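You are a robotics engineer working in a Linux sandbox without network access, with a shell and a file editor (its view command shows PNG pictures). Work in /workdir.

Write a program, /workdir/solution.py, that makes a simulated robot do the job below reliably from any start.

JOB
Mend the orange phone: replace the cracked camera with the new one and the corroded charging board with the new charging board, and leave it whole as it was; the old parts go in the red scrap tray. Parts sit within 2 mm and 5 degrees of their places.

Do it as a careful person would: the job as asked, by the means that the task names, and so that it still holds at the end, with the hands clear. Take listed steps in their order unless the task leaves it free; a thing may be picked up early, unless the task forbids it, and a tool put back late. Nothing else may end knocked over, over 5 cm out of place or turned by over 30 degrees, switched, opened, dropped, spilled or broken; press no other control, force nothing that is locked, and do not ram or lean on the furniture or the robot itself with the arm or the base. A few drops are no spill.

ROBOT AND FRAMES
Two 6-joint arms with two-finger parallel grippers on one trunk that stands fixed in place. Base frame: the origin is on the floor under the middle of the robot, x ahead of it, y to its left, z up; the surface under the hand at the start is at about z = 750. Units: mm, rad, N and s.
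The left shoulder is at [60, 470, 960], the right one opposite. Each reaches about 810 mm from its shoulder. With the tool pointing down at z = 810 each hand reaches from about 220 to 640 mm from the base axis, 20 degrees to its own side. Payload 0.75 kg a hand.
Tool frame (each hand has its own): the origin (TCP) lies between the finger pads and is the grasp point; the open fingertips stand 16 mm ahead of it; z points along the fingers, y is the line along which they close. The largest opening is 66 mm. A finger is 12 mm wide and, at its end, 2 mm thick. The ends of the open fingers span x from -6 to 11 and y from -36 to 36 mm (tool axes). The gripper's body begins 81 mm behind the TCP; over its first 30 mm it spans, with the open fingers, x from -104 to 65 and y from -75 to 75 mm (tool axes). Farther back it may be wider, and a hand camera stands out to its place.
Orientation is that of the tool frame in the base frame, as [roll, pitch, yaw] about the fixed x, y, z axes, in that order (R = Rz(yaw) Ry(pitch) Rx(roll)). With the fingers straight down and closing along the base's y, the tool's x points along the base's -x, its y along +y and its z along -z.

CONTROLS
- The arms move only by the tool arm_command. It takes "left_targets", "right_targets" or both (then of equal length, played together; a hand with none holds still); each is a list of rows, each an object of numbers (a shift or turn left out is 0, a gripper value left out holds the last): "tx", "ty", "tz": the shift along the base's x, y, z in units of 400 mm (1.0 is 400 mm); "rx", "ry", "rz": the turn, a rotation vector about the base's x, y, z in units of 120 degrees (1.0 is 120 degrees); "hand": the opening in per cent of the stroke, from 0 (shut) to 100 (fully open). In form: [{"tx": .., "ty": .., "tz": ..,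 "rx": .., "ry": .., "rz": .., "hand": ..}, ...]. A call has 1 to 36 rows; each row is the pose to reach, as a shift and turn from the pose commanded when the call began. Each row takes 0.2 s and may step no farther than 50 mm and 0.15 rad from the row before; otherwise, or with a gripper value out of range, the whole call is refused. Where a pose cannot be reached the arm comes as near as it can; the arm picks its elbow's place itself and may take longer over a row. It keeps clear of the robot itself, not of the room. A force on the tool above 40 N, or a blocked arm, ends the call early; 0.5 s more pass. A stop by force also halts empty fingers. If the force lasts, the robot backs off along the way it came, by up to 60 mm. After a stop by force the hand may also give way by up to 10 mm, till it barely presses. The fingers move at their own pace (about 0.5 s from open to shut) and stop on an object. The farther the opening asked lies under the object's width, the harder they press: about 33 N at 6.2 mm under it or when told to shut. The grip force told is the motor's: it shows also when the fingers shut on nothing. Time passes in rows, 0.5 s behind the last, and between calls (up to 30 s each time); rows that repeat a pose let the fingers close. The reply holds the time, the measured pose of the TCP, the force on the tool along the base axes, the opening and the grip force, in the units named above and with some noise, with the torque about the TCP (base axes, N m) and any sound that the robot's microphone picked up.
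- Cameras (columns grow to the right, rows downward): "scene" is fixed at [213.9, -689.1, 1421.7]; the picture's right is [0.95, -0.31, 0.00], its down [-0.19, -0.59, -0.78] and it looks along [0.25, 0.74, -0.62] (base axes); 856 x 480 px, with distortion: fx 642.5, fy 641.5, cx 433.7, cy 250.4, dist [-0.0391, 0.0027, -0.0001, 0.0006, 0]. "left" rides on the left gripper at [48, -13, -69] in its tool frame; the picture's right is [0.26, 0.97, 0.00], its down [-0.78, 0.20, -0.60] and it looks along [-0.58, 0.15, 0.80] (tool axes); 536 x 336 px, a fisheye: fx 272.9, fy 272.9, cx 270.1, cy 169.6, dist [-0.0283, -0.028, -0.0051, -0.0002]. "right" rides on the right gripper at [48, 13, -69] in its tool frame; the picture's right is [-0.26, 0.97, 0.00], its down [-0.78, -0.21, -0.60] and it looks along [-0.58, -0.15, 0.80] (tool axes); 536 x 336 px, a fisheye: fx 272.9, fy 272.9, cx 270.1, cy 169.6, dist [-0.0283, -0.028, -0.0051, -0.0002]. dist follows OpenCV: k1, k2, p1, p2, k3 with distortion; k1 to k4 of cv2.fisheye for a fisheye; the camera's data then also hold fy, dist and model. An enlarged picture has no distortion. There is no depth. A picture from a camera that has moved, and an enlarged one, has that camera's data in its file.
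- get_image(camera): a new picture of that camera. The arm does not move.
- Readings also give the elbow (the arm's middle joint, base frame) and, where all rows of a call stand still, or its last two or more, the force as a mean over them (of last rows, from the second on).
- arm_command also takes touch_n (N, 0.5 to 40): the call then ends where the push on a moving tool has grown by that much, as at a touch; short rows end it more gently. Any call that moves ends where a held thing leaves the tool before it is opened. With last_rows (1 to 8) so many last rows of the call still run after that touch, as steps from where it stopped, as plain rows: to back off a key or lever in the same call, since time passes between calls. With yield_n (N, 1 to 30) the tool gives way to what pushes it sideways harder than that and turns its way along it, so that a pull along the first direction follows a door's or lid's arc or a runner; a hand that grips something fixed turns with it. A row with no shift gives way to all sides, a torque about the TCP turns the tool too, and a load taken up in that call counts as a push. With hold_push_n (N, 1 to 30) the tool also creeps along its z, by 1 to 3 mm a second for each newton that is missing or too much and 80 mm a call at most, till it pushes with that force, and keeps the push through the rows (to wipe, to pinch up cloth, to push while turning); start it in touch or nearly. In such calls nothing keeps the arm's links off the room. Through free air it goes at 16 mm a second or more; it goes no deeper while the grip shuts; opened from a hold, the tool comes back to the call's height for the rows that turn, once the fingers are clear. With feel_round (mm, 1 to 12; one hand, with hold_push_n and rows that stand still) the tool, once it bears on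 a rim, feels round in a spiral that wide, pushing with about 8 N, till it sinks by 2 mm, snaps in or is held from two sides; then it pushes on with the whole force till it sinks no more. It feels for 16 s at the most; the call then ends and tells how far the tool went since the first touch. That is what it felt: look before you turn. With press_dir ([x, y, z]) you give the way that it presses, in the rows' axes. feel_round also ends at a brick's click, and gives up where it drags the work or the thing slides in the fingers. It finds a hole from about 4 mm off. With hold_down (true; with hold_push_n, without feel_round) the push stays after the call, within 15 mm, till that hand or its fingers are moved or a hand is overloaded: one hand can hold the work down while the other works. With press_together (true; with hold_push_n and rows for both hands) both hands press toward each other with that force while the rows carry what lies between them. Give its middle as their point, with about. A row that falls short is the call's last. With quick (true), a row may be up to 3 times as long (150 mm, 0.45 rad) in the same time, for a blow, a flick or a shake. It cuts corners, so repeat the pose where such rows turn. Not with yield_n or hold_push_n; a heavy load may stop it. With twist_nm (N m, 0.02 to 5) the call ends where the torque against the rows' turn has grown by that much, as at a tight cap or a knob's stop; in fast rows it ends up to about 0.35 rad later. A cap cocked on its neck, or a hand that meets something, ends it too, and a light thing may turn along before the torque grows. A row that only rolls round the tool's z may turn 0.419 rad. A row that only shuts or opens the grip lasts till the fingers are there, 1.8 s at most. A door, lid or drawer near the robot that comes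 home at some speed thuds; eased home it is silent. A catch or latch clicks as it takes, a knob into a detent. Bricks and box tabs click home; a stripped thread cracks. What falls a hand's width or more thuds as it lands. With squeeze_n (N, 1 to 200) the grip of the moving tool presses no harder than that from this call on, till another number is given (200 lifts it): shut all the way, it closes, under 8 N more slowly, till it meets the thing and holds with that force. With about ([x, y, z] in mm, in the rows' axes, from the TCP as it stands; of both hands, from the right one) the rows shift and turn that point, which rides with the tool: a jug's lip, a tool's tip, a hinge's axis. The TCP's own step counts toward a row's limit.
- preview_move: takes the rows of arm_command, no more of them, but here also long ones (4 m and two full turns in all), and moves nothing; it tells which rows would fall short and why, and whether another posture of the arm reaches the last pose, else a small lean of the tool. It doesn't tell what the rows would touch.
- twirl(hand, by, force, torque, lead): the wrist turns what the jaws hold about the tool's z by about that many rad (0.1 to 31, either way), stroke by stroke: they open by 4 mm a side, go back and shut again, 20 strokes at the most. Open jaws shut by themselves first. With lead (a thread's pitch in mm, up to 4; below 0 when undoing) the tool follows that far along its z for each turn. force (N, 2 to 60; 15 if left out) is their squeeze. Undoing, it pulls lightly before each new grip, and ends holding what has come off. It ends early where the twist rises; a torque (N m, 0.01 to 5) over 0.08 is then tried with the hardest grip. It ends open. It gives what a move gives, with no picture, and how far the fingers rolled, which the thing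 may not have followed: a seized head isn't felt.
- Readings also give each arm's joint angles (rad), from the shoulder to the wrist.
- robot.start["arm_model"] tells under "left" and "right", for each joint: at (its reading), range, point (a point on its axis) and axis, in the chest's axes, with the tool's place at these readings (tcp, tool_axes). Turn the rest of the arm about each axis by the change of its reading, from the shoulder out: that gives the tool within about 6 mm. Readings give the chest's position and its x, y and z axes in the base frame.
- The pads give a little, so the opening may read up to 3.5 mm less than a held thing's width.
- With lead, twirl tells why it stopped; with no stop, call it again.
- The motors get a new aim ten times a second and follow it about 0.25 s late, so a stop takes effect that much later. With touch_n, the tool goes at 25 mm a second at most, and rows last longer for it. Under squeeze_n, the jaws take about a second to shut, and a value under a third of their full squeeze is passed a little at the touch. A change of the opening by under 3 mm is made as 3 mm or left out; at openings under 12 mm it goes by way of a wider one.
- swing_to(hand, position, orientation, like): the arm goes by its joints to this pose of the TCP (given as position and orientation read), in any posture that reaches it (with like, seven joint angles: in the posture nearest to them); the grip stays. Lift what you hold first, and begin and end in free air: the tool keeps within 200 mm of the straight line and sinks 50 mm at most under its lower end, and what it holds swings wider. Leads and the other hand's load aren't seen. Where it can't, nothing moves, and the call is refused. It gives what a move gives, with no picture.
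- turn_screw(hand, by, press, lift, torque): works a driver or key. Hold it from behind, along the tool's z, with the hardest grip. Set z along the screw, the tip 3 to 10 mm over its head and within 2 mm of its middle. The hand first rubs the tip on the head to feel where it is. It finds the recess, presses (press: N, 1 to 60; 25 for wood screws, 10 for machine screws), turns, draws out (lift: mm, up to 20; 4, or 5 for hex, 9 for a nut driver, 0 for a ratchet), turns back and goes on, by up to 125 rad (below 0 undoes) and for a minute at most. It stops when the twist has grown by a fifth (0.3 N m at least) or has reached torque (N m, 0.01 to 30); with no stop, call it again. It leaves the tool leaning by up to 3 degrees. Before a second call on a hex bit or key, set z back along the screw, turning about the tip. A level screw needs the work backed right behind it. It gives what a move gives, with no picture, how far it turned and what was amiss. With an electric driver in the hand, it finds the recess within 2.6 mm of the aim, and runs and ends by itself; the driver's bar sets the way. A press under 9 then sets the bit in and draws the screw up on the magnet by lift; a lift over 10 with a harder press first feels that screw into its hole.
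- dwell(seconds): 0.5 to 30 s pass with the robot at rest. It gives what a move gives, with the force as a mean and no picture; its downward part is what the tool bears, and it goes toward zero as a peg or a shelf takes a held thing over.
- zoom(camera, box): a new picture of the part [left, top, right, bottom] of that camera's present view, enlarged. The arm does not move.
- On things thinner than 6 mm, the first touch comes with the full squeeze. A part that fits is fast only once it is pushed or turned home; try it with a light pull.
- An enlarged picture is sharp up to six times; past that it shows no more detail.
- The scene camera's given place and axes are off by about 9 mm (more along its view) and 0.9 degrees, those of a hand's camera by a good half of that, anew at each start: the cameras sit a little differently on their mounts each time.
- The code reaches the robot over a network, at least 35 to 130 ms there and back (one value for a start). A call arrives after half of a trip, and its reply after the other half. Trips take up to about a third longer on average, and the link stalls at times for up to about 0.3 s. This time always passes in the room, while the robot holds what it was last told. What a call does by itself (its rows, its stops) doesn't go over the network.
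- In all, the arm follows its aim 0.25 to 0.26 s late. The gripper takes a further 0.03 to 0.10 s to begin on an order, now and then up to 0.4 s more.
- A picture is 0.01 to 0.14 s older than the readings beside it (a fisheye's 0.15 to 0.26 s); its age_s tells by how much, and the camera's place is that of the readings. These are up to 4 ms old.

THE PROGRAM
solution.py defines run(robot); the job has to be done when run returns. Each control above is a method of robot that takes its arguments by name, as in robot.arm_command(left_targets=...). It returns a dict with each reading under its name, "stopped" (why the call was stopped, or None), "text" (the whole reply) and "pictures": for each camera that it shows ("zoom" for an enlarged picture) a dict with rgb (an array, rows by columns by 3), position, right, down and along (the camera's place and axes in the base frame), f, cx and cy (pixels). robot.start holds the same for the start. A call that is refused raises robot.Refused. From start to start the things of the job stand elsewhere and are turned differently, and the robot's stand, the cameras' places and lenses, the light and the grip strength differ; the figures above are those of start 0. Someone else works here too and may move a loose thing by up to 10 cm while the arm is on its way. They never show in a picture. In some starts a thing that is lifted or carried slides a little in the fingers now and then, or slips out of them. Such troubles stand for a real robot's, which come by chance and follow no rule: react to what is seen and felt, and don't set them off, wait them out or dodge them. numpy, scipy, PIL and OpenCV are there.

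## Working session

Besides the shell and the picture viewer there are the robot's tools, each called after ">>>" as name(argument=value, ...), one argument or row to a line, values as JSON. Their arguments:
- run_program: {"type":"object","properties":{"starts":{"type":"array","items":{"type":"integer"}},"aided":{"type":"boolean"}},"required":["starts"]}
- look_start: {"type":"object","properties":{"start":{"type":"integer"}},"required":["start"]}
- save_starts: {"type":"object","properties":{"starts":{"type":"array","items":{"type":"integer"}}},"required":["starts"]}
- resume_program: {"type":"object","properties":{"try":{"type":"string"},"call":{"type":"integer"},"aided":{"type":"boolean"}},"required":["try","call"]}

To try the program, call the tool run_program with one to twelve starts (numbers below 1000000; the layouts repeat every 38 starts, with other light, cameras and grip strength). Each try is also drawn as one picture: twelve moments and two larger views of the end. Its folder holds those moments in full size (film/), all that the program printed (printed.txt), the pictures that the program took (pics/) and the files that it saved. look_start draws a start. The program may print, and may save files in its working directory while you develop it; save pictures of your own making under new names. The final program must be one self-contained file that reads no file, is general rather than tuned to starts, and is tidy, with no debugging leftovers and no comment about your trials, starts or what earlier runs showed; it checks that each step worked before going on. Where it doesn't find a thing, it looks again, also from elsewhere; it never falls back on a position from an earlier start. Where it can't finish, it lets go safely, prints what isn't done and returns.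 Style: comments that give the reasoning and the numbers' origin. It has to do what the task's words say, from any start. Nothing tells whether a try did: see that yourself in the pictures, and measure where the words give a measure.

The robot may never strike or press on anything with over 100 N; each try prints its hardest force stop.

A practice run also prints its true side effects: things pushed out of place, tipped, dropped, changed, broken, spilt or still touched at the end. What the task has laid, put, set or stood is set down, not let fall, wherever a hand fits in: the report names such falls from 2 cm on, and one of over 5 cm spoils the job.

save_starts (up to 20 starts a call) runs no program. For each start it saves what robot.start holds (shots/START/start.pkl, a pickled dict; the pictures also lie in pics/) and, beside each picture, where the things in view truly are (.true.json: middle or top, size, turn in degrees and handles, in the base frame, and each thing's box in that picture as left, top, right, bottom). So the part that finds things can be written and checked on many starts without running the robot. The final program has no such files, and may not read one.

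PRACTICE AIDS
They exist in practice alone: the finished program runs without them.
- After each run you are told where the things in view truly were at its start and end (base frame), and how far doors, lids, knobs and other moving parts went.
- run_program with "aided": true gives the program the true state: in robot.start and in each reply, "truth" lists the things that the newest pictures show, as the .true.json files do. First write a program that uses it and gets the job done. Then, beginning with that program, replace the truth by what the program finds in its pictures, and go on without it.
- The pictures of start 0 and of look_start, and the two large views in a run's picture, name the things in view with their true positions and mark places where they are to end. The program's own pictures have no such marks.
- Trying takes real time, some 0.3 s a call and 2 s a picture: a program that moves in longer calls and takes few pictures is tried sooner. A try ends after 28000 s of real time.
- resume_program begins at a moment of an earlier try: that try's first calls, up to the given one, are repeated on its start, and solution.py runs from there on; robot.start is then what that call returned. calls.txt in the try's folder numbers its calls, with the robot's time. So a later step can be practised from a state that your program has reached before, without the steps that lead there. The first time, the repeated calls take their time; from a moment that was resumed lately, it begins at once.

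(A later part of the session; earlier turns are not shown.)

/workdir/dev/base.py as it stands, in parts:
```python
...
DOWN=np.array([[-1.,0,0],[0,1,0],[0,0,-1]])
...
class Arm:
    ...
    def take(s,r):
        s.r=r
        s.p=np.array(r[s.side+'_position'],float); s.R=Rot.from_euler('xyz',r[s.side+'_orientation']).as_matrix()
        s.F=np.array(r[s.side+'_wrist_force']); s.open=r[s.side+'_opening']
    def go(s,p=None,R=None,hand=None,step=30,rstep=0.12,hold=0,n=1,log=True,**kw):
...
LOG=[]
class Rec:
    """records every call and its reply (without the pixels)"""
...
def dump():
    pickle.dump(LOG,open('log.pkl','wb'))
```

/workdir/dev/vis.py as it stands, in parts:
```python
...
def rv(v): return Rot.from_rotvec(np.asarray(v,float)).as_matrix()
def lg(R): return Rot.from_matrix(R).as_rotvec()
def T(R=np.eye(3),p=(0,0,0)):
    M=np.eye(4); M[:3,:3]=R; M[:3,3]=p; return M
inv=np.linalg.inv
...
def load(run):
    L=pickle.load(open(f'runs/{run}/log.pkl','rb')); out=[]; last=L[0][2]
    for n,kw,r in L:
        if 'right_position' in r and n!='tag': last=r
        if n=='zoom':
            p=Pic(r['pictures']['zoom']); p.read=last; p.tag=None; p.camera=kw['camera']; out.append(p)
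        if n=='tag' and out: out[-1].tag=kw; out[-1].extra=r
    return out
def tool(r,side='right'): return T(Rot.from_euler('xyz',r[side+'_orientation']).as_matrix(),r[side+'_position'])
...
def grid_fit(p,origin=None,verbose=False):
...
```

View /tmp/a.png

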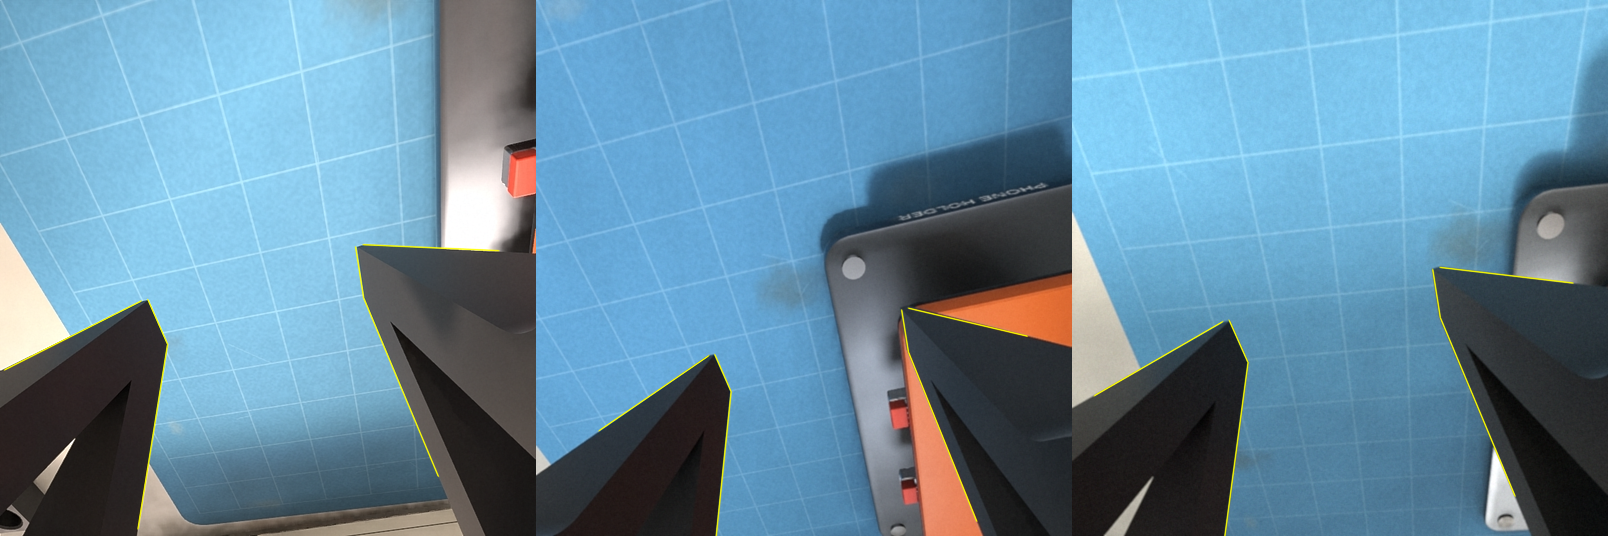

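```bash
cd /workdir; cat dev/base.py > solution.py; cat >> solution.py <<'E'
def run(robot):
    t0=time.time()
    robot=Rec(robot)
    L=Arm(robot,'left'); A=Arm(robot,'right')
    L.go([300,300,1050])
    def z(tag,b=[110,20,430,240]):
        r=robot.zoom(camera='right',box=b); LOG.append(('tag',tag,dict(A.r,cp=A.cp,cR=A.cR)))
    p0=np.array([430,-225,830.])
    A.go(p0+[0,0,40],DOWN,hold=2,hand=0)
    r=robot.swing_to(hand='right',position=list(p0),orientation=[np.pi,0,np.pi]); A.take(r); A.cp=p0.copy(); print(r['text']); z('swing')
    A.take(robot.dwell(seconds=5)); z('dwell')
    for ax in (2,0,1):
        for sgn,n in ((-1,6),(1,14),(-1,8)):
            for i in range(n):
                d=np.zeros(3); d[ax]=sgn*(1.5 if ax==2 else 1.0)
                A.go(A.cp+d,log=False); z('step%d'%ax)
    A.take(robot.dwell(seconds=5)); z('dwell')
    A.go([430,-225,785],hold=2); z('press')
    for i in range(18):
        r=A.go(A.cp+[0,0,-2.5],hold=2); z('press')
        if A.F[2]>25 or r['stopped']: break
    for i in range(12):
        r=A.go(A.cp+[0,0,3.5],hold=2); z('press')
    A.go(A.cp+[0,0,50])
    dump(); print('time',time.time()-t0)
E
```

```text
(no output)
```

>>> run_program(
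  starts=[0,2,7],
)

```text
start 0: the program ran to its end; ended at 117 s after 225 calls; force stops 0; side effects: none; picture: runs/005_start0/film.png
truly, at the start (base frame, mm): phone chassis middle [450.0, -94.0, 782.0], turned -90.0 degrees; new camera middle [401.0, 51.0, 764.0], turned -90.0 degrees; new charging board middle [339.0, 51.0, 763.0], turned -90.0 degrees; phone back middle [450.0, -94.0, 786.0], turned -90.0 degrees; red scrap tray top [520.0, 51.0, 754.0], turned -90.0 degrees; scrap tray middle [520.0, 51.0, 760.0], turned -90.0 degrees; cleaning caddy middle [450.0, 247.0, 761.0], turned -90.0 degrees; battery cell middle [325.0, -355.0, 763.0], turned -90.0 degrees; battery cell middle [325.0, -389.0, 763.0], turned -90.0 degrees; battery cell middle [325.0, -423.0, 763.0], turned -90.0 degrees; leaflet middle [707.0, -112.0, 883.0], turned -86.0 degrees; contact plate middle [440.0, -400.0, 762.0], turned -90.0 degrees; battery cell middle [325.0, -457.0, 763.0], turned -90.0 degrees
truly, at the end (base frame, mm): phone chassis middle [450.0, -94.0, 782.0], turned -90.0 degrees; new camera middle [401.0, 51.0, 764.0], turned -90.0 degrees; new charging board middle [339.0, 51.0, 763.0], turned -90.0 degrees; phone back middle [450.0, -94.0, 786.0], turned -90.0 degrees; cracked camera middle [501.0, -77.0, 786.0], turned -90.0 degrees; red scrap tray top [520.0, 51.0, 754.0], turned -90.0 degrees; battery cell middle [325.0, -355.0, 763.0], turned -90.0 degrees; contact plate middle [440.0, -400.0, 762.0], turned -90.0 degrees; battery cell middle [325.0, -389.0, 763.0], turned -90.0 degrees; cell spacer middle [545.0, -400.0, 760.0], turned -90.0 degrees; battery cell middle [325.0, -423.0, 763.0], turned -90.0 degrees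; battery cell middle [325.0, -457.0, 763.0], turned -90.0 degrees; leaflet middle [707.0, -112.0, 883.0], turned -86.0 degrees; battery cell middle [325.0, -491.0, 763.0], turned -90.0 degrees; scrap tray middle [520.0, 51.0, 760.0], turned -90.0 degrees; battery cell middle [325.0, -525.0, 763.0], turned -90.0 degrees
ht cmd [ 430. -225.  770.] err [-3.3 -1.3 -2.2] rerr [-0.38  0.69 -0.2 ] F [-2.6 -1.8  6.6] open 0.0 25.8 t 95.4 None []
go right cmd [ 430.  -225.   767.5] err [-3.3 -1.3  0.3] rerr [-0.38  0.69 -0.2 ] F [-3.2 -1.7 11.2] open 0.0 25.6 t 96.6 None []
go right cmd [ 430. -225.  765.] err [-3.2 -1.3  2.7] rerr [-0.38  0.69 -0.2 ] F [-6.2 -3.5 15.2] open 0.0 25.4 t 97.8 None []
go right cmd [ 430.  -225.   762.5] err [-3.2 -1.3  5.2] rerr [-0.38  0.57 -0.2 ] F [-6.4 -4.  19.6] open 0.0 25.7 t 99.0 None []
go right cmd [ 430. -225.  760.] err [-3.1 -1.3  7.6] rerr [-0.38  0.57 -0.2 ] F [-6.5 -4.1 23. ] open 0.0 25.7 t 100.3 None []
go right cmd [ 430.  -225.   757.5] err [-3.1 -1.3 10.1] rerr [-0.32  0.63 -0.2 ] F [-8.4 -6.  28.7] open 0.0 25.9 t 101.5 None []
go right cmd [ 430. -225.  761.] err [-3.1 -1.3  6.6] rerr [-0.38  0.63 -0.2 ] F [-9.8 -5.6 24.2] open 0.0 26.1 t 102.7 None []
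go right cmd [ 430.  -225.   764.5] err [-3.2 -1.3  3.2] rerr [-0.38  0.63 -0.2 ] F [-4.7 -3.2 17.7] open 0.0 25.1 t 103.9 None []
go right cmd [ 430. -225.  768.] err [-3.2 -1.3 -0.3] rerr [-0.38  0.63 -0.2 ] F [-5.5 -2.7 12.9] open 0.0 25.6 t 105.1 None []
go right cmd [ 430.  -225.   771.5] err [-3.3 -1.4 -3.7] rerr [-0.38  0.69 -0.2 ] F [-2.3 -1.2  5.1] open 0.0 26.0 t 106.4 None []
go right cmd [ 430. -225.  775.] err [-3.4 -1.4 -7.1] rerr [-0.38  0.69 -0.2 ] F [-0.2  0.7  1.2] open 0.0 25.5 t 107.6 None []
go right cmd [ 430.  -225.   778.5] err [ -5.7  -2.9 -10.6] rerr [-0.78  1.32 -0.2 ] F [ 1.5  1.1 -1.5] open 0.0 25.3 t 108.8 None []
go right cmd [ 430. -225.  782.] err [ -6.7  -3.8 -13.9] rerr [-1.06  1.72 -0.19] F [ 1.7  1.9 -3.6] open 0.0 25.9 t 110.0 None []
go right cmd [ 430.  -225.   785.5] err [ -7.3  -4.1 -15.8] rerr [-1.23  1.89 -0.13] F [ 3.1  2.2 -4.6] open 0.0 25.8 t 111.3 None []
go right cmd [ 430. -225.  789.] err [ -7.4  -4.4 -15.9] rerr [-1.23  1.89 -0.13] F [ 1.7  1.2 -6. ] open 0.0 25.9 t 112.6 None []
go right cmd [ 430.  -225.   792.5] err [ -7.7  -4.5 -16.4] rerr [-1.29  1.89 -0.18] F [ 2.8  2.  -5. ] open 0.0 25.8 t 113.8 None []
go right cmd [ 430. -225.  796.] err [ -7.7  -4.7 -15.6] rerr [-1.29  1.89 -0.18] F [ 2.9  2.3 -5.4] open 0.0 25.6 t 115.0 None []
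go right cmd [ 430.  -225.   799.5] err [ -7.6  -4.8 -15.7] rerr [-1.29  1.89 -0.18] F [ 3.5  2.2 -5.8] open 0.0 25.5 t 116.2 None []
go right cmd [ 430.  -225.   849.5] err [ -5.8  -4.3 -18.4] rerr [-1.4   2.07 -0.3 ] F [ 0.   0.7 -4.5] open 0.0 26.1 t 117.3 None []
time 203.78109645843506

start 2: the program ran to its end; ended at 130 s after 225 calls; force stops 0; side effects: none; picture: runs/005_start2/film.png
truly, at the start (base frame, mm): phone chassis middle [450.0, -94.0, 782.0], turned -90.0 degrees; new camera middle [401.0, 51.0, 764.0], turned -90.0 degrees; new charging board middle [339.0, 51.0, 763.0], turned -90.0 degrees; phone back middle [450.0, -94.0, 786.0], turned -90.0 degrees; cracked camera middle [501.0, -77.0, 786.0], turned -90.0 degrees; red scrap tray top [520.0, 51.0, 754.0], turned -90.0 degrees; battery cell middle [325.0, -355.0, 763.0], turned -90.0 degrees; battery cell middle [325.0, -389.0, 763.0], turned -90.0 degrees; scrap tray middle [520.0, 51.0, 760.0], turned -90.0 degrees; cleaning caddy middle [450.0, 247.0, 761.0], turned -90.0 degrees; battery cell middle [325.0, -423.0, 763.0], turned -90.0 degrees; contact plate middle [440.0, -400.0, 762.0], turned -90.0 degrees; battery cell middle [325.0, -457.0, 763.0], turned -90.0 degrees; battery cell middle [325.0, -491.0, 763.0], turned -90.0 degrees; cell spacer middle [545.0, -400.0, 760.0], turned -90.0 degrees; battery cell middle [325.0, -525.0, 763.0], turned -90.0 degrees
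truly, at the end (base frame, mm): phone chassis middle [450.0, -94.0, 782.0], turned -90.0 degrees; new camera middle [401.0, 51.0, 764.0], turned -90.0 degrees; new charging board middle [339.0, 51.0, 763.0], turned -90.0 degrees; phone back middle [450.0, -94.0, 786.0], turned -90.0 degrees; cracked camera middle [501.0, -77.0, 786.0], turned -90.0 degrees; red scrap tray top [520.0, 51.0, 754.0], turned -90.0 degrees; battery cell middle [325.0, -355.0, 763.0], turned -90.0 degrees; contact plate middle [440.0, -400.0, 762.0], turned -90.0 degrees; battery cell middle [325.0, -389.0, 763.0], turned -90.0 degrees; cell spacer middle [545.0, -400.0, 760.0], turned -90.0 degrees; battery cell middle [325.0, -423.0, 763.0], turned -90.0 degrees; battery cell middle [325.0, -457.0, 763.0], turned -90.0 degrees; battery cell middle [325.0, -491.0, 763.0], turned -90.0 degrees; scrap tray middle [520.0, 51.0, 760.0], turned -90.0 degrees; battery cell middle [325.0, -525.0, 763.0], turned -90.0 degrees; cleaning caddy middle [450.0, 247.0, 761.0], turned -90.0 degrees
o right cmd [ 430. -225.  770.] err [-2.2  0.3 -3.5] rerr [-0.32  0.52  0.21] F [1.5 1.2 6.9] open 0.0 26.2 t 105.4 None []
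go right cmd [ 430.  -225.   767.5] err [-2.1  0.4 -1. ] rerr [-0.32  0.52  0.21] F [-4.5 -2.4  8. ] open 0.0 26.0 t 106.7 None []
go right cmd [ 430. -225.  765.] err [-2.1  0.3  1.5] rerr [-0.32  0.52  0.21] F [-0.2 -0.3 14. ] open 0.0 25.6 t 108.1 None []
go right cmd [ 430.  -225.   762.5] err [-2.   0.3  4. ] rerr [-0.21  0.52  0.21] F [-3.8 -0.7 17.9] open 0.0 25.8 t 109.4 None []
go right cmd [ 430. -225.  760.] err [-2.   0.3  6.5] rerr [-0.21  0.52  0.21] F [-4.4 -2.9 19.9] open 0.0 26.0 t 110.8 None []
go right cmd [ 430.  -225.   757.5] err [-1.9  0.3  9. ] rerr [-0.21  0.4   0.21] F [-7.9 -4.4 25.9] open 0.0 25.7 t 112.2 None []
go right cmd [ 430. -225.  761.] err [-1.9  0.3  5.5] rerr [-0.21  0.4   0.21] F [-5.9 -2.4 20.6] open 0.0 26.1 t 113.5 None []
go right cmd [ 430.  -225.   764.5] err [-2.   0.3  1.9] rerr [-0.21  0.52  0.21] F [-3.3 -2.1 14.7] open 0.0 26.6 t 114.8 None []
go right cmd [ 430. -225.  768.] err [-2.1  0.3 -1.5] rerr [-0.21  0.52  0.21] F [-0.1 -0.4  9.2] open 0.0 25.1 t 116.2 None []
go right cmd [ 430.  -225.   771.5] err [-2.2  0.3 -5. ] rerr [-0.21  0.52  0.21] F [1.5 1.8 2.5] open 0.0 25.8 t 117.7 None []
go right cmd [ 430. -225.  775.] err [-4.5 -1.1 -8.5] rerr [-0.61  1.14  0.21] F [ 2.8  3.1 -1.4] open 0.0 25.7 t 119.0 None []
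go right cmd [ 430.  -225.   778.5] err [ -5.5  -1.9 -11.9] rerr [-0.78  1.37  0.22] F [ 6.2  4.5 -3.3] open 0.0 26.0 t 120.4 None []
go right cmd [ 430. -225.  782.] err [ -7.2  -3.  -15.3] rerr [-1.13  1.89  0.22] F [ 4.   3.1 -4.1] open 0.0 25.7 t 121.7 None []
go right cmd [ 430.  -225.   785.5] err [ -7.5  -3.3 -16.5] rerr [-1.18  2.    0.23] F [ 3.2  1.8 -5.4] open 0.0 25.7 t 123.0 None []
go right cmd [ 430. -225.  789.] err [ -7.3  -3.2 -15.7] rerr [-1.07  1.89  0.22] F [ 4.  3. -6.] open 0.0 26.1 t 124.4 None []
go right cmd [ 430.  -225.   792.5] err [ -7.2  -3.1 -14.8] rerr [-1.07  1.83  0.22] F [ 3.3  2.7 -4.5] open 0.0 25.5 t 125.8 None []
go right cmd [ 430. -225.  796.] err [ -8.   -3.7 -16.4] rerr [-1.18  2.12  0.23] F [ 2.2  2.2 -5.7] open 0.0 26.2 t 127.2 None []
go right cmd [ 430.  -225.   799.5] err [ -8.   -3.9 -16.3] rerr [-1.18  2.12  0.23] F [ 2.2  1.9 -6.4] open 0.0 25.8 t 128.5 None []
go right cmd [ 430.  -225.   849.5] err [ -7.2  -3.3 -18.8] rerr [-1.41  2.29  0.23] F [-0.7  0.  -4.5] open 0.0 25.7 t 129.6 None []
time 213.18298530578613

start 7: the program ran to its end; ended at 130 s after 225 calls; force stops 0; side effects: none; picture: runs/005_start7/film.png
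truly, at the start (base frame, mm): phone chassis middle [450.0, -94.0, 782.0], turned -90.0 degrees; new camera middle [401.0, 51.0, 764.0], turned -90.0 degrees; new charging board middle [339.0, 51.0, 763.0], turned -90.0 degrees; phone back middle [450.0, -94.0, 786.0], turned -90.0 degrees; red scrap tray top [490.0, 45.0, 754.0], turned 161.0 degrees; battery cell middle [325.0, -355.0, 763.0], turned -90.0 degrees; scrap tray middle [490.0, 45.0, 760.0], turned 161.0 degrees; battery cell middle [325.0, -389.0, 763.0], turned -90.0 degrees; contact plate middle [440.0, -400.0, 762.0], turned -90.0 degrees; battery cell middle [325.0, -423.0, 763.0], turned -90.0 degrees; cleaning caddy middle [450.0, 247.0, 761.0], turned -90.0 degrees; battery cell middle [325.0, -457.0, 763.0], turned -90.0 degrees; cell spacer middle [545.0, -400.0, 760.0], turned -90.0 degrees; battery cell middle [325.0, -491.0, 763.0], turned -90.0 degrees; battery cell middle [325.0, -525.0, 763.0], turned -90.0 degrees
truly, at the end (base frame, mm): phone chassis middle [450.0, -94.0, 782.0], turned -90.0 degrees; new camera middle [401.0, 51.0, 764.0], turned -90.0 degrees; new charging board middle [339.0, 51.0, 763.0], turned -90.0 degrees; phone back middle [450.0, -94.0, 786.0], turned -90.0 degrees; cracked camera middle [501.0, -77.0, 786.0], turned -90.0 degrees; red scrap tray top [490.0, 45.0, 754.0], turned 161.0 degrees; battery cell middle [325.0, -355.0, 763.0], turned -90.0 degrees; contact plate middle [440.0, -400.0, 762.0], turned -90.0 degrees; battery cell middle [325.0, -389.0, 763.0], turned -90.0 degrees; cell spacer middle [545.0, -400.0, 760.0], turned -90.0 degrees; battery cell middle [325.0, -423.0, 763.0], turned -90.0 degrees; battery cell middle [325.0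, -457.0, 763.0], turned -90.0 degrees; battery cell middle [325.0, -491.0, 763.0], turned -90.0 degrees; scrap tray middle [490.0, 45.0, 760.0], turned 161.0 degrees; battery cell middle [325.0, -525.0, 763.0], turned -90.0 degrees; cleaning caddy middle [450.0, 247.0, 761.0], turned -90.0 degrees
right cmd [ 430. -225.  770.] err [-3.  -0.4 -3. ] rerr [-0.44  0.4   0.09] F [0.  0.7 5.3] open 0.0 25.8 t 105.9 None []
go right cmd [ 430.  -225.   767.5] err [-3.  -0.4 -0.6] rerr [-0.38  0.29  0.09] F [-2.  -0.1  9.2] open 0.0 25.6 t 107.2 None []
go right cmd [ 430. -225.  765.] err [-2.9 -0.4  1.9] rerr [-0.38  0.29  0.09] F [-3.4 -0.5 12.7] open 0.0 25.1 t 108.6 None []
go right cmd [ 430.  -225.   762.5] err [-2.8 -0.4  4.4] rerr [-0.38  0.29  0.09] F [-5.4 -3.2 18.5] open 0.0 25.7 t 109.9 None []
go right cmd [ 430. -225.  760.] err [-2.8 -0.4  6.8] rerr [-0.38  0.29  0.09] F [-6.1 -3.9 20.8] open 0.0 25.3 t 111.4 None []
go right cmd [ 430.  -225.   757.5] err [-2.7 -0.4  9.3] rerr [-0.38  0.29  0.09] F [-8.8 -5.6 26.9] open 0.0 25.3 t 112.8 None []
go right cmd [ 430. -225.  761.] err [-2.7 -0.4  5.8] rerr [-0.38  0.29  0.09] F [-8.  -4.6 22.2] open 0.0 25.3 t 114.1 None []
go right cmd [ 430.  -225.   764.5] err [-2.8 -0.4  2.3] rerr [-0.38  0.29  0.09] F [-2.3 -0.6 16.6] open 0.0 25.7 t 115.5 None []
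go right cmd [ 430. -225.  768.] err [-2.9 -0.4 -1.1] rerr [-0.38  0.29  0.09] F [ 0.7  2.  10.5] open 0.0 25.8 t 116.8 None []
go right cmd [ 430.  -225.   771.5] err [-3.  -0.4 -4.5] rerr [-0.38  0.29  0.09] F [-1.9 -0.1  4.4] open 0.0 26.0 t 118.2 None []
go right cmd [ 430. -225.  775.] err [-4.3 -1.2 -8.1] rerr [-0.61  0.69  0.09] F [1.3 0.1 0.6] open 0.0 26.0 t 119.5 None []
go right cmd [ 430.  -225.   778.5] err [ -5.8  -2.4 -11.5] rerr [-0.89  1.09  0.1 ] F [ 3.8  2.3 -3. ] open 0.0 25.2 t 120.8 None []
go right cmd [ 430. -225.  782.] err [ -7.1  -3.3 -14.7] rerr [-1.18  1.49  0.11] F [ 3.   1.6 -5.9] open 0.0 25.6 t 122.2 None []
go right cmd [ 430.  -225.   785.5] err [ -7.2  -3.5 -15.2] rerr [-1.18  1.49  0.11] F [ 5.4  3.6 -5.3] open 0.0 25.4 t 123.5 None []
go right cmd [ 430. -225.  789.] err [ -7.   -3.5 -15.1] rerr [-1.18  1.49  0.11] F [ 4.4  3.5 -5.6] open 0.0 25.6 t 124.9 None []
go right cmd [ 430.  -225.   792.5] err [ -7.5  -3.6 -15.3] rerr [-1.18  1.49  0.11] F [ 5.2  4.5 -5.2] open 0.0 25.4 t 126.2 None []
go right cmd [ 430. -225.  796.] err [ -8.   -4.3 -15.5] rerr [-1.3   1.72  0.11] F [ 1.4  1.6 -5.4] open 0.0 26.0 t 127.6 None []
go right cmd [ 430.  -225.   799.5] err [ -7.9  -4.1 -15.6] rerr [-1.3   1.72  0.11] F [ 2.7  1.2 -4.8] open 0.0 25.1 t 128.9 None []
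go right cmd [ 430.  -225.   849.5] err [ -8.1  -4.1 -17.3] rerr [-1.53  2.06  0.12] F [-1.3  0.7 -4.3] open 0.0 26.2 t 130.0 None []
time 213.7986695766449
```

```bash
cd /workdir; cat > /tmp/m.py <<'E'
import sys; sys.path.insert(0,'dev')
from vis import *; from kin import Kin
import matplotlib; matplotlib.use('Agg'); import matplotlib.pyplot as plt
C0=T(rv(np.array([-449.4,-582.7,1758.5])/1000),[47.5,12.6,-70.2])
fig,ax=plt.subplots(6,3,figsize=(16,12))
for c,run in enumerate(('005_start0','005_start2','005_start7')):
    P=load(run); st=pickle.load(open(f'runs/{run}/log.pkl','rb'))[0][2]; K=Kin(st,'right'); out=[]; prev=None
    for p in P:
        r=p.extra; qr=np.array(r['right_joint angles'])[K.I]; tl=p.nom@inv(C0); q=K.ik(tl[:3,3],tl[:3,:3],qr); qc=K.ik(r['cp'],r['cR'],q)
        if prev is not None: p.pose=prev@p.nom
        pose,_=grid_fit(p); pose[:2,3]+=np.round((p.pose[:2,3]-pose[:2,3])/25)*25; prev=pose@inv(p.nom)
        tv=pose@inv(C0)
        out.append(np.r_[q,qc,tv[:3,3]-tl[:3,3],np.degrees(lg(tv[:3,:3]@tl[:3,:3].T)),tl[:3,3],np.array(r['right_position'])-tl[:3,3],r['right_wrist_force'],r['cp']])
    o=np.array(out); np.save(f'/tmp/o{c}.npy',o)
    ax[0,c].plot((o[:,6:12]-o[:,:6])*1e3,'.-'); ax[0,c].legend('123456'); ax[0,c].set_title('cmd-q mrad')
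    ax[1,c].plot((o[:,:6]-o[0,:6])*1e3,'.-'); ax[1,c].set_ylim(-60,60)
    ax[2,c].plot(o[:,12:15]-o[0,12:15],'.-'); ax[2,c].set_title('true-read mm')
    ax[3,c].plot(o[:,15:18]-o[0,15:18],'.-'); ax[3,c].set_title('true-read deg')
    ax[4,c].plot(o[:,18:21]-o[0,18:21],'.-'); ax[4,c].plot(o[:,27:30]-o[0,18:21],':'); ax[4,c].set_ylim(-16,16)
    ax[5,c].plot(o[:,21:24],'.-'); ax[5,c].set_title('tcp reading - cam reading')
    for a in ax[:,c]: a.grid()
plt.tight_layout(); plt.savefig('/tmp/a.png',dpi=100)
E
python3 /tmp/m.py; head -c 1500 runs/005_start0/printed.txt | tail -c 1100
```

```text
-0.08, 0.13]
left_opening: 66.0
left_finger_force: 0.0
left_joint angles: [0.618, -0.185, 0.0, 1.794, 0.003, 1.553, 0.611]
left_elbow: [63.0, 468.0, 1266.1]
right_position: [428.0, -225.4, 826.9]
right_orientation: [-3.136, -0.011, 3.142]
right_wrist_force: [1.3, -0.1, 2.6]
right_ft_torque: [-0.03, 0.11, 0.01]
right_opening: 0.0
right_finger_force: 25.8
right_joint angles: [0.585, 0.499, 0.0, 1.667, 0.003, 0.988, 0.583]
right_elbow: [223.1, -361.9, 1195.0]
chest position: [-0.0, 0.1, 960.1]
chest axes: [[1.0, 0.0, 0.0], [0.0, 1.0, 0.0], [0.0, 0.0, 1.0]]
go right cmd [ 430. -225.  785.] err [-3.3 -0.3 -3.2] rerr [-0.32  0.52 -0.2 ] F [0.8 0.6 3.3] open 0.0 25.8 t 88.0 None []
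go right cmd [ 430.  -225.   782.5] err [-3.2 -1.1 -4. ] rerr [-0.38  0.69 -0.32] F [0.9 1.3 2.4] open 0.0 25.9 t 89.3 None []
go right cmd [ 430. -225.  780.] err [-3.  -1.  -4.4] rerr [-0.32  0.57 -0.32] F [0.7 0.4 3. ] open 0.0 25.8 t 90.5 None []
go right cmd [ 430.  -225.   777.5] err [-3.6 -1.4 -4.8] rerr [-0.43  0.8  -0.26] F [-1.3  0.1  2.8] open 0.0 25.4 t 91.7 None []
go right cmd [ 430. -225.  775.] erTraceback (most recent call last):
  File "/tmp/m.py", line 3, in <module>
    import matplotlib; matplotlib.use('Agg'); import matplotlib.pyplot as plt
    ^^^^^^^^^^^^^^^^^
ModuleNotFoundError: No module named 'matplotlib'
```

View /tmp/a.png

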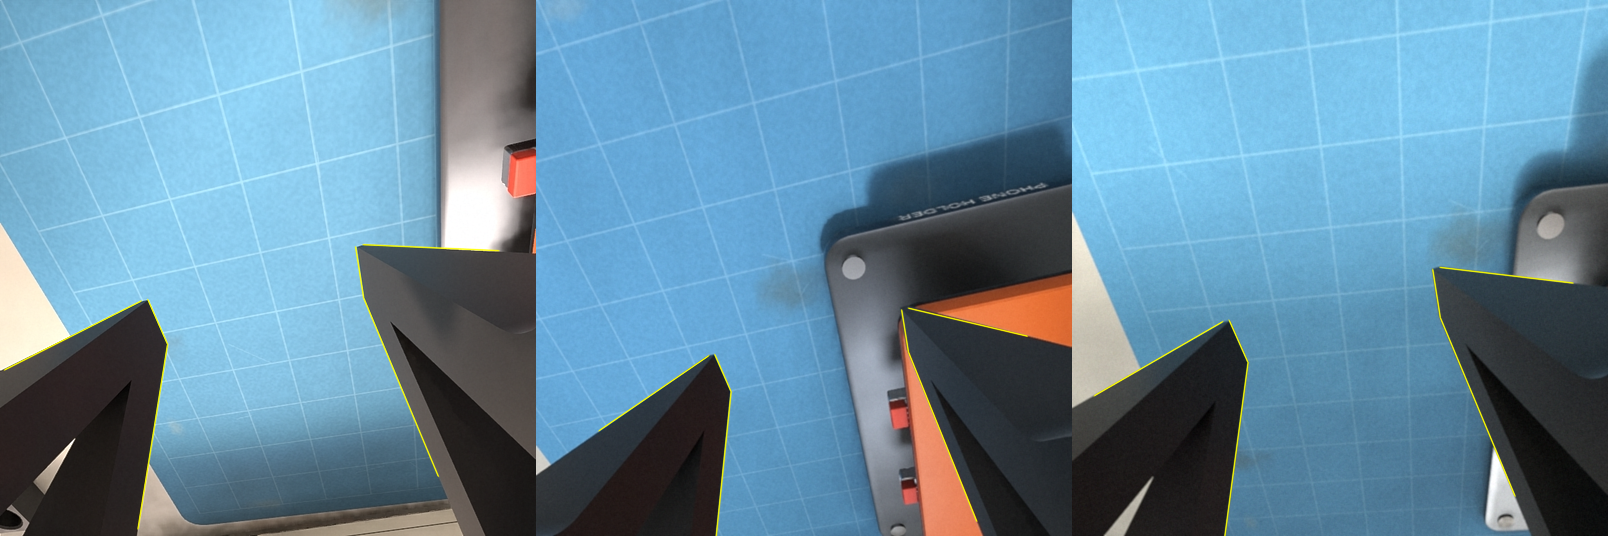

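```bash
cd /workdir; cat > dev/plot.py <<'E'
import numpy as np, cv2
COL=[(0,0,220),(0,150,0),(220,0,0),(0,160,230),(200,0,200),(150,150,0),(0,0,0),(120,120,120),(80,200,120)]
def plot(Y,title='',w=520,h=200,lim=None,X=None):
    Y=np.asarray(Y,float); Y=Y[:,None] if Y.ndim==1 else Y
    im=np.full((h,w,3),255,np.uint8); lo,hi=lim or (np.nanmin(Y),np.nanmax(Y)+1e-9)
    X=np.arange(len(Y)) if X is None else np.asarray(X,float)
    fx=lambda x:35+(x-X.min())/(np.ptp(X)+1e-9)*(w-42); fy=lambda y:h-8-(y-lo)/(hi-lo)*(h-22)
    st=10**np.floor(np.log10((hi-lo)/2)); st*=2 if (hi-lo)/st>10 else 1
    for y in np.arange(np.ceil(lo/st)*st,hi,st):
        cv2.line(im,(35,int(fy(y))),(w,int(fy(y))),(215,)*3); cv2.putText(im,'%.3g'%y if abs(y)>1e-9 else '0',(0,int(fy(y))+3),0,.33,(0,0,0))
    for j in range(Y.shape[1]):
        P=np.c_[fx(X),np.clip(fy(Y[:,j]),-50,h+50)].astype(np.int32); cv2.polylines(im,[P],False,COL[j%9],1,cv2.LINE_AA)
        for p in P: cv2.circle(im,tuple(int(v) for v in p),1,COL[j%9],-1)
    cv2.putText(im,title,(40,11),0,.4,(0,0,0)); return im
E
python3 - <<'E'
s=open('/tmp/m.py').read()
s=s.replace("import matplotlib; matplotlib.use('Agg'); import matplotlib.pyplot as plt","from plot import plot").replace("fig,ax=plt.subplots(6,3,figsize=(16,12))","cols=[]")
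s=s[:s.index("    ax[0,c].plot")]+"""    cols.append(np.vstack([plot((o[:,6:12]-o[:,:6])*1e3,'cmd-q mrad (r g b orange magenta teal)',h=260),plot(o[:,12:15]-o[0,12:15],'true-read mm'),plot(o[:,15:18]-o[0,15:18],'true-read deg'),plot(np.c_[o[:,18:21]-o[0,18:21],o[:,27:30]-o[0,27:30]],'pos, cmd',lim=(-14,14),h=260),plot(o[:,21:24],'tcp - cam reading',h=140)]))
cv2.imwrite('/tmp/a.png',np.hstack(cols))
"""
open('/tmp/m.py','w').write(s)
E
python3 /tmp/m.py
```

```text
(no output)
```

View /tmp/a.png

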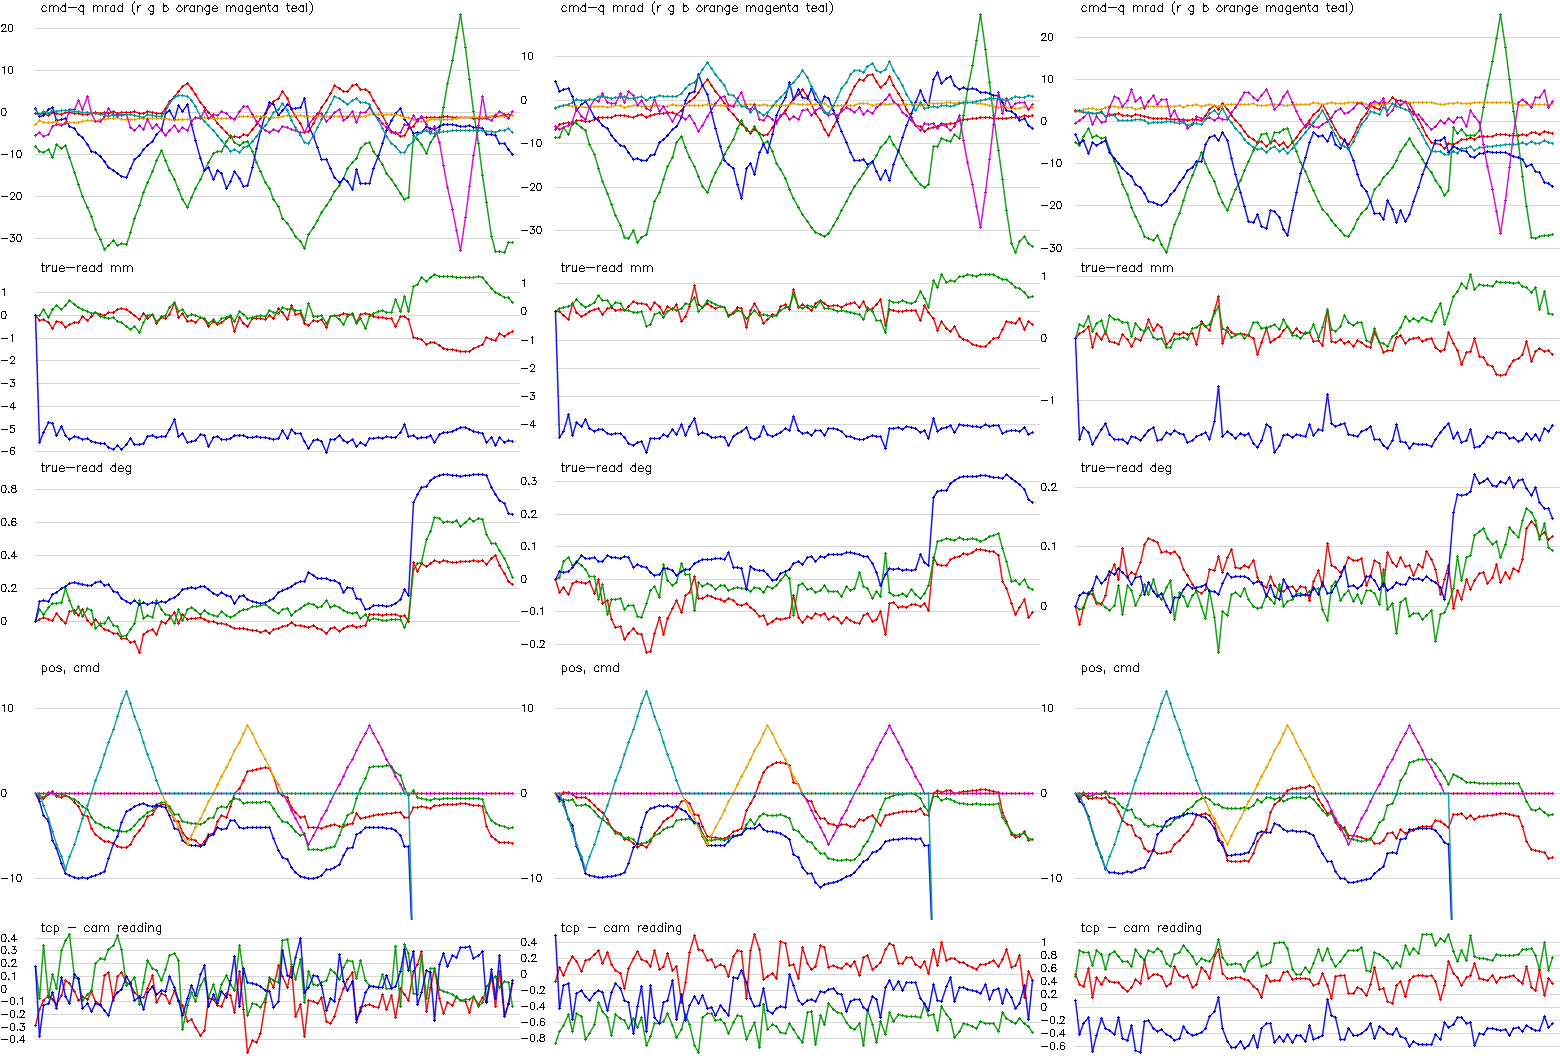

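```bash
cd /workdir; cat > /tmp/m2.py <<'E'
import sys; sys.path.insert(0,'dev')
from vis import *; from kin import Kin; from plot import plot
cols=[]
for c,run in enumerate(('005_start0','005_start7')):
    o=np.load(f'/tmp/o{c*2}.npy'); st=pickle.load(open(f'runs/{run}/log.pkl','rb'))[0][2]; K=Kin(st,'right')
    n=87; qv=[]
    for r in o[:n]:
        p,R,J=K.fk(r[:6]); qv.append(r[:6]+np.linalg.solve(J,np.r_[r[12:15]-o[1:n,12:15].mean(0),np.radians(r[15:18]-o[1:n,15:18].mean(0))]))
    qv=np.array(qv)
    cols.append(np.vstack([plot(np.c_[o[1:n,j],qv[1:,j],o[1:n,6+j]+np.mean(o[1:n,j]-o[1:n,6+j])]*1e3-o[1,j]*1e3,'joint %d: read, vision, cmd'%(j+1),w=800,h=270) for j in (0,1,2,4)]))
cv2.imwrite('/tmp/a.png',np.hstack(cols))
E
python3 /tmp/m2.py
```

```text
(no output)
```

View /tmp/a.png

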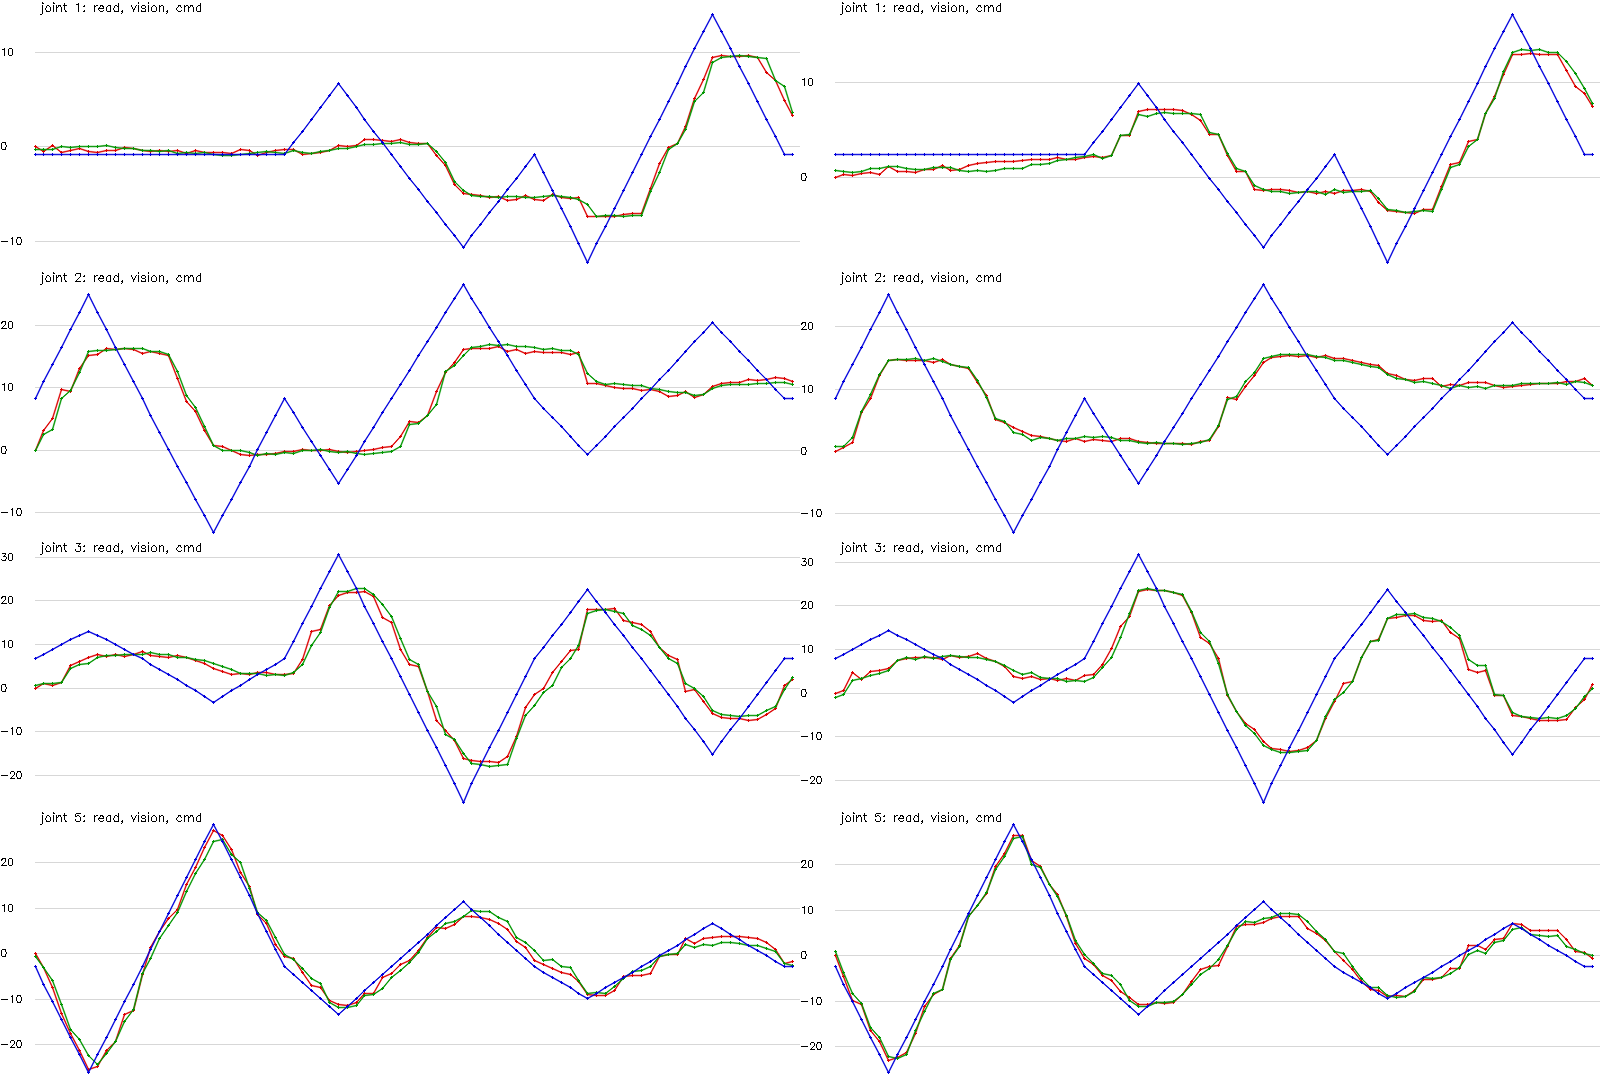

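```bash
cd /workdir; cat > /tmp/m.py <<'E'
import sys; sys.path.insert(0,'dev')
from vis import *; from kin import Kin
C0=T(rv(np.array([-449.4,-582.7,1758.5])/1000),[47.5,12.6,-70.2])
M={'004_start0':([0.32,0.19,-0.02,40.09,12.85,-70.79],(450,-94),(2,-3)),'004_start1':([0.07,-0.16,0.2,55.,12.39,-73.84],(500,-144),(0,0)),'004_start3':([0.05,-0.24,0.11,45.14,12.34,-70.56],(500,-94),(0,0))}
for run,(m,c,g) in M.items():
    m=np.array(m); C=T(rv(np.radians(m[:3]))@C0[:3,:3],m[3:]); P=load(run); st=pickle.load(open(f'runs/{run}/log.pkl','rb'))[0][2]; K=Kin(st,'right'); D=[]
    for i in [0,8,9,10,11]+list(range(12,36,2)):
        p=P[i]; tl=p.nom@inv(C0); q=K.ik(tl[:3,3],tl[:3,:3],np.array(p.read['right_joint angles'])[K.I])
        pose,_=grid_fit(p); tv=pose@inv(C); tv[:2,3]+=np.array(c)+[-2.5,12.4]
        D.append([q,tv,tl])
    off=None
    for d in D:
        e=d[1][:2,3]-d[2][:2,3]-(0 if off is None else off); d[1][:2,3]-=np.round(e/25)*25
        if off is None: off=d[1][:2,3]-d[2][:2,3]
    print(run,'tcp true-read',[(d[1][:3,3]-d[2][:3,3]).round(0).tolist() for d in D[:1]+D[5::2]])
    def model(x,q,mode):
        dq=x[:6].copy()
        if mode:
            p,R,J=K.fk(q); w=p-200*R[:,2]; dq[1]+=x[10]*(np.hypot(w[0]-60,w[1]+470)-500)/500; dq[2]+=x[11]*(J[2,2]+290)/300; dq[4]+=x[12]*J[2,4]/200; dq[3]+=x[13]*J[2,3]/200
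        p,R,J=K.fk(q+dq); return T(R,p+x[6:9])
    for mode in (0,1):
        def res(x):
            return np.r_[np.concatenate([np.r_[(A:=model(x,q,mode))[:3,3]-tv[:3,3],200*lg(A[:3,:3]@tv[:3,:3].T)] for q,tv,_ in D]),x*1e-2]
        r=least_squares(res,np.zeros(14)); e=r.fun[:-14].reshape(-1,6)
        print('  dq deg',np.degrees(r.x[:6]),'shift',r.x[6:9],'sag',np.degrees(r.x[10:]),'rms mm',e[:,:3].std(0),'deg',np.degrees(e[:,3:].std(0)/200))
for q3 in (0.035,.1,.2,.3,.4,.5,.6): 
    p,R,J=K.fk([0,0,q3,0,0,0]); print(q3,round(np.linalg.norm(p-199.7*R[:,2]-K.pt[1]),1),end='; ')
E
python3 /tmp/m.py
```

```text
004_start0 tcp true-read [[2.0, 7.0, -1.0], [2.0, 9.0, -2.0], [1.0, 8.0, -2.0], [1.0, 8.0, -2.0], [-3.0, 19.0, 4.0], [-4.0, 9.0, -5.0], [-4.0, 8.0, -7.0]]
  dq deg [ 2.04  0.38  0.03 -7.61 -2.1   4.44] shift [-7.58  6.9  -0.18] sag [0. 0. 0. 0.] rms mm [0.32 0.76 0.62] deg [0.14 0.11 0.08]
  dq deg [ 2.05 -0.31  0.47 -7.6  -1.84  4.43] shift [-6.46  7.97 -4.13] sag [ 0.37 -1.07  0.77 -0.07] rms mm [0.22 0.6  0.56] deg [0.14 0.09 0.07]
004_start1 tcp true-read [[-1.0, 3.0, 0.0], [-2.0, 3.0, 0.0], [-2.0, 3.0, 1.0], [-2.0, 3.0, 1.0], [-5.0, 5.0, 1.0], [-2.0, 3.0, 4.0], [-2.0, 3.0, 3.0]]
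  dq deg [ 0.07 -0.41  0.79  0.25 -2.23 -2.39] shift [-3.68 -0.41  0.85] sag [0. 0. 0. 0.] rms mm [0.77 0.62 0.5 ] deg [0.25 0.25 0.07]
  dq deg [-0.03  0.22  0.34  0.28 -2.43 -2.5 ] shift [-5.4  -0.88  4.22] sag [-0.48  0.72 -1.08 -0.38] rms mm [0.76 0.57 0.23] deg [0.25 0.24 0.06]
004_start3 tcp true-read [[0.0, 1.0, -1.0], [1.0, 2.0, -1.0], [0.0, 2.0, -1.0], [0.0, 1.0, -1.0], [-1.0, 5.0, 1.0], [-1.0, 1.0, -2.0], [-2.0, 1.0, -3.0]]
  dq deg [ 0.88  0.03  0.32 -2.65 -0.39 -6.72] shift [0.24 1.68 0.82] sag [0. 0. 0. 0.] rms mm [0.31 0.48 0.25] deg [0.14 0.12 0.05]
  dq deg [ 0.86  0.02  0.31 -2.63 -0.36 -6.75] shift [0.07 1.81 0.63] sag [-0.12 -0.27  0.06 -0.57] rms mm [0.25 0.38 0.27] deg [0.14 0.12 0.05]
0.035 603.9; 0.1 605.2; 0.2 605.9; 0.3 605.0; 0.4 602.7; 0.5 598.9; 0.6 593.5; 
```

```bash
cd /workdir; cat > /tmp/m.py <<'E'
import sys; sys.path.insert(0,'dev')
from vis import *; from kin import Kin
for run in ('005_start0','005_start2','005_start7'):
    L=pickle.load(open(f'runs/{run}/log.pkl','rb')); K=Kin(L[0][2],'right'); E=[];Tq=[];JJ=[];FF=[]
    for n,kw,r in L:
        if n!='tag': continue
        tl=tool(r); q=K.ik(tl[:3,3],tl[:3,:3],np.array(r['right_joint angles'])[K.I]); qc=K.ik(r['cp'],r['cR'],q); J=K.fk(q)[2]
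        W=np.r_[np.array(r['right_wrist_force'])/1000,r['right_ft_torque']]
        E.append(qc-q); Tq.append(-J.T@W)
    E=np.array(E)[1:]; Tq=np.array(Tq)[1:]
    for j in range(6):
        a=np.polyfit(E[:,j],Tq[:,j],1); print(run,j+1,'kp %.0f  zero at %.1f mrad  res %.2f Nm'%(a[0],-a[1]/a[0]*1e3,np.std(Tq[:,j]-np.polyval(a,E[:,j]))), 'range',(np.percentile(E[:87,j],[2,98])*1e3).round(1))
E
python3 /tmp/m.py
```

```text
005_start0 1 kp 55  zero at 0.0 mrad  res 0.20 Nm range [-6.3  6.3]
005_start0 2 kp 147  zero at -17.3 mrad  res 1.26 Nm range [-32.4  -5.3]
005_start0 3 kp 242  zero at -6.8 mrad  res 0.74 Nm range [-18.1   2.4]
005_start0 4 kp -5  zero at -7.0 mrad  res 0.14 Nm range [-2.6  0. ]
005_start0 5 kp 60  zero at -0.1 mrad  res 1.00 Nm range [-5.5  3.4]
005_start0 6 kp 18  zero at -2.0 mrad  res 0.04 Nm range [-9.7  4.4]
005_start2 1 kp 35  zero at 0.5 mrad  res 0.20 Nm range [-6.2  7. ]
005_start2 2 kp 138  zero at -18.9 mrad  res 1.42 Nm range [-32.4  -5.7]
005_start2 3 kp 236  zero at -6.7 mrad  res 0.96 Nm range [-19.4   3.9]
005_start2 4 kp 15  zero at 2.1 mrad  res 0.14 Nm range [-3.3 -0.6]
005_start2 5 kp 41  zero at -5.2 mrad  res 1.09 Nm range [-6.9  2. ]
005_start2 6 kp 19  zero at 5.3 mrad  res 0.04 Nm range [-0.8 10.7]
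005_start7 1 kp 53  zero at -1.8 mrad  res 0.24 Nm range [-7.1  4.2]
005_start7 2 kp 141  zero at -16.7 mrad  res 1.33 Nm range [-31.3  -4.6]
005_start7 3 kp 244  zero at -9.9 mrad  res 0.80 Nm range [-22.7   0.5]
005_start7 4 kp -32  zero at 2.8 mrad  res 0.15 Nm range [2.  5.1]
005_start7 5 kp 37  zero at 1.3 mrad  res 1.09 Nm range [-2.3  7.1]
005_start7 6 kp 16  zero at -1.2 mrad  res 0.03 Nm range [-8.5  4.2]
```

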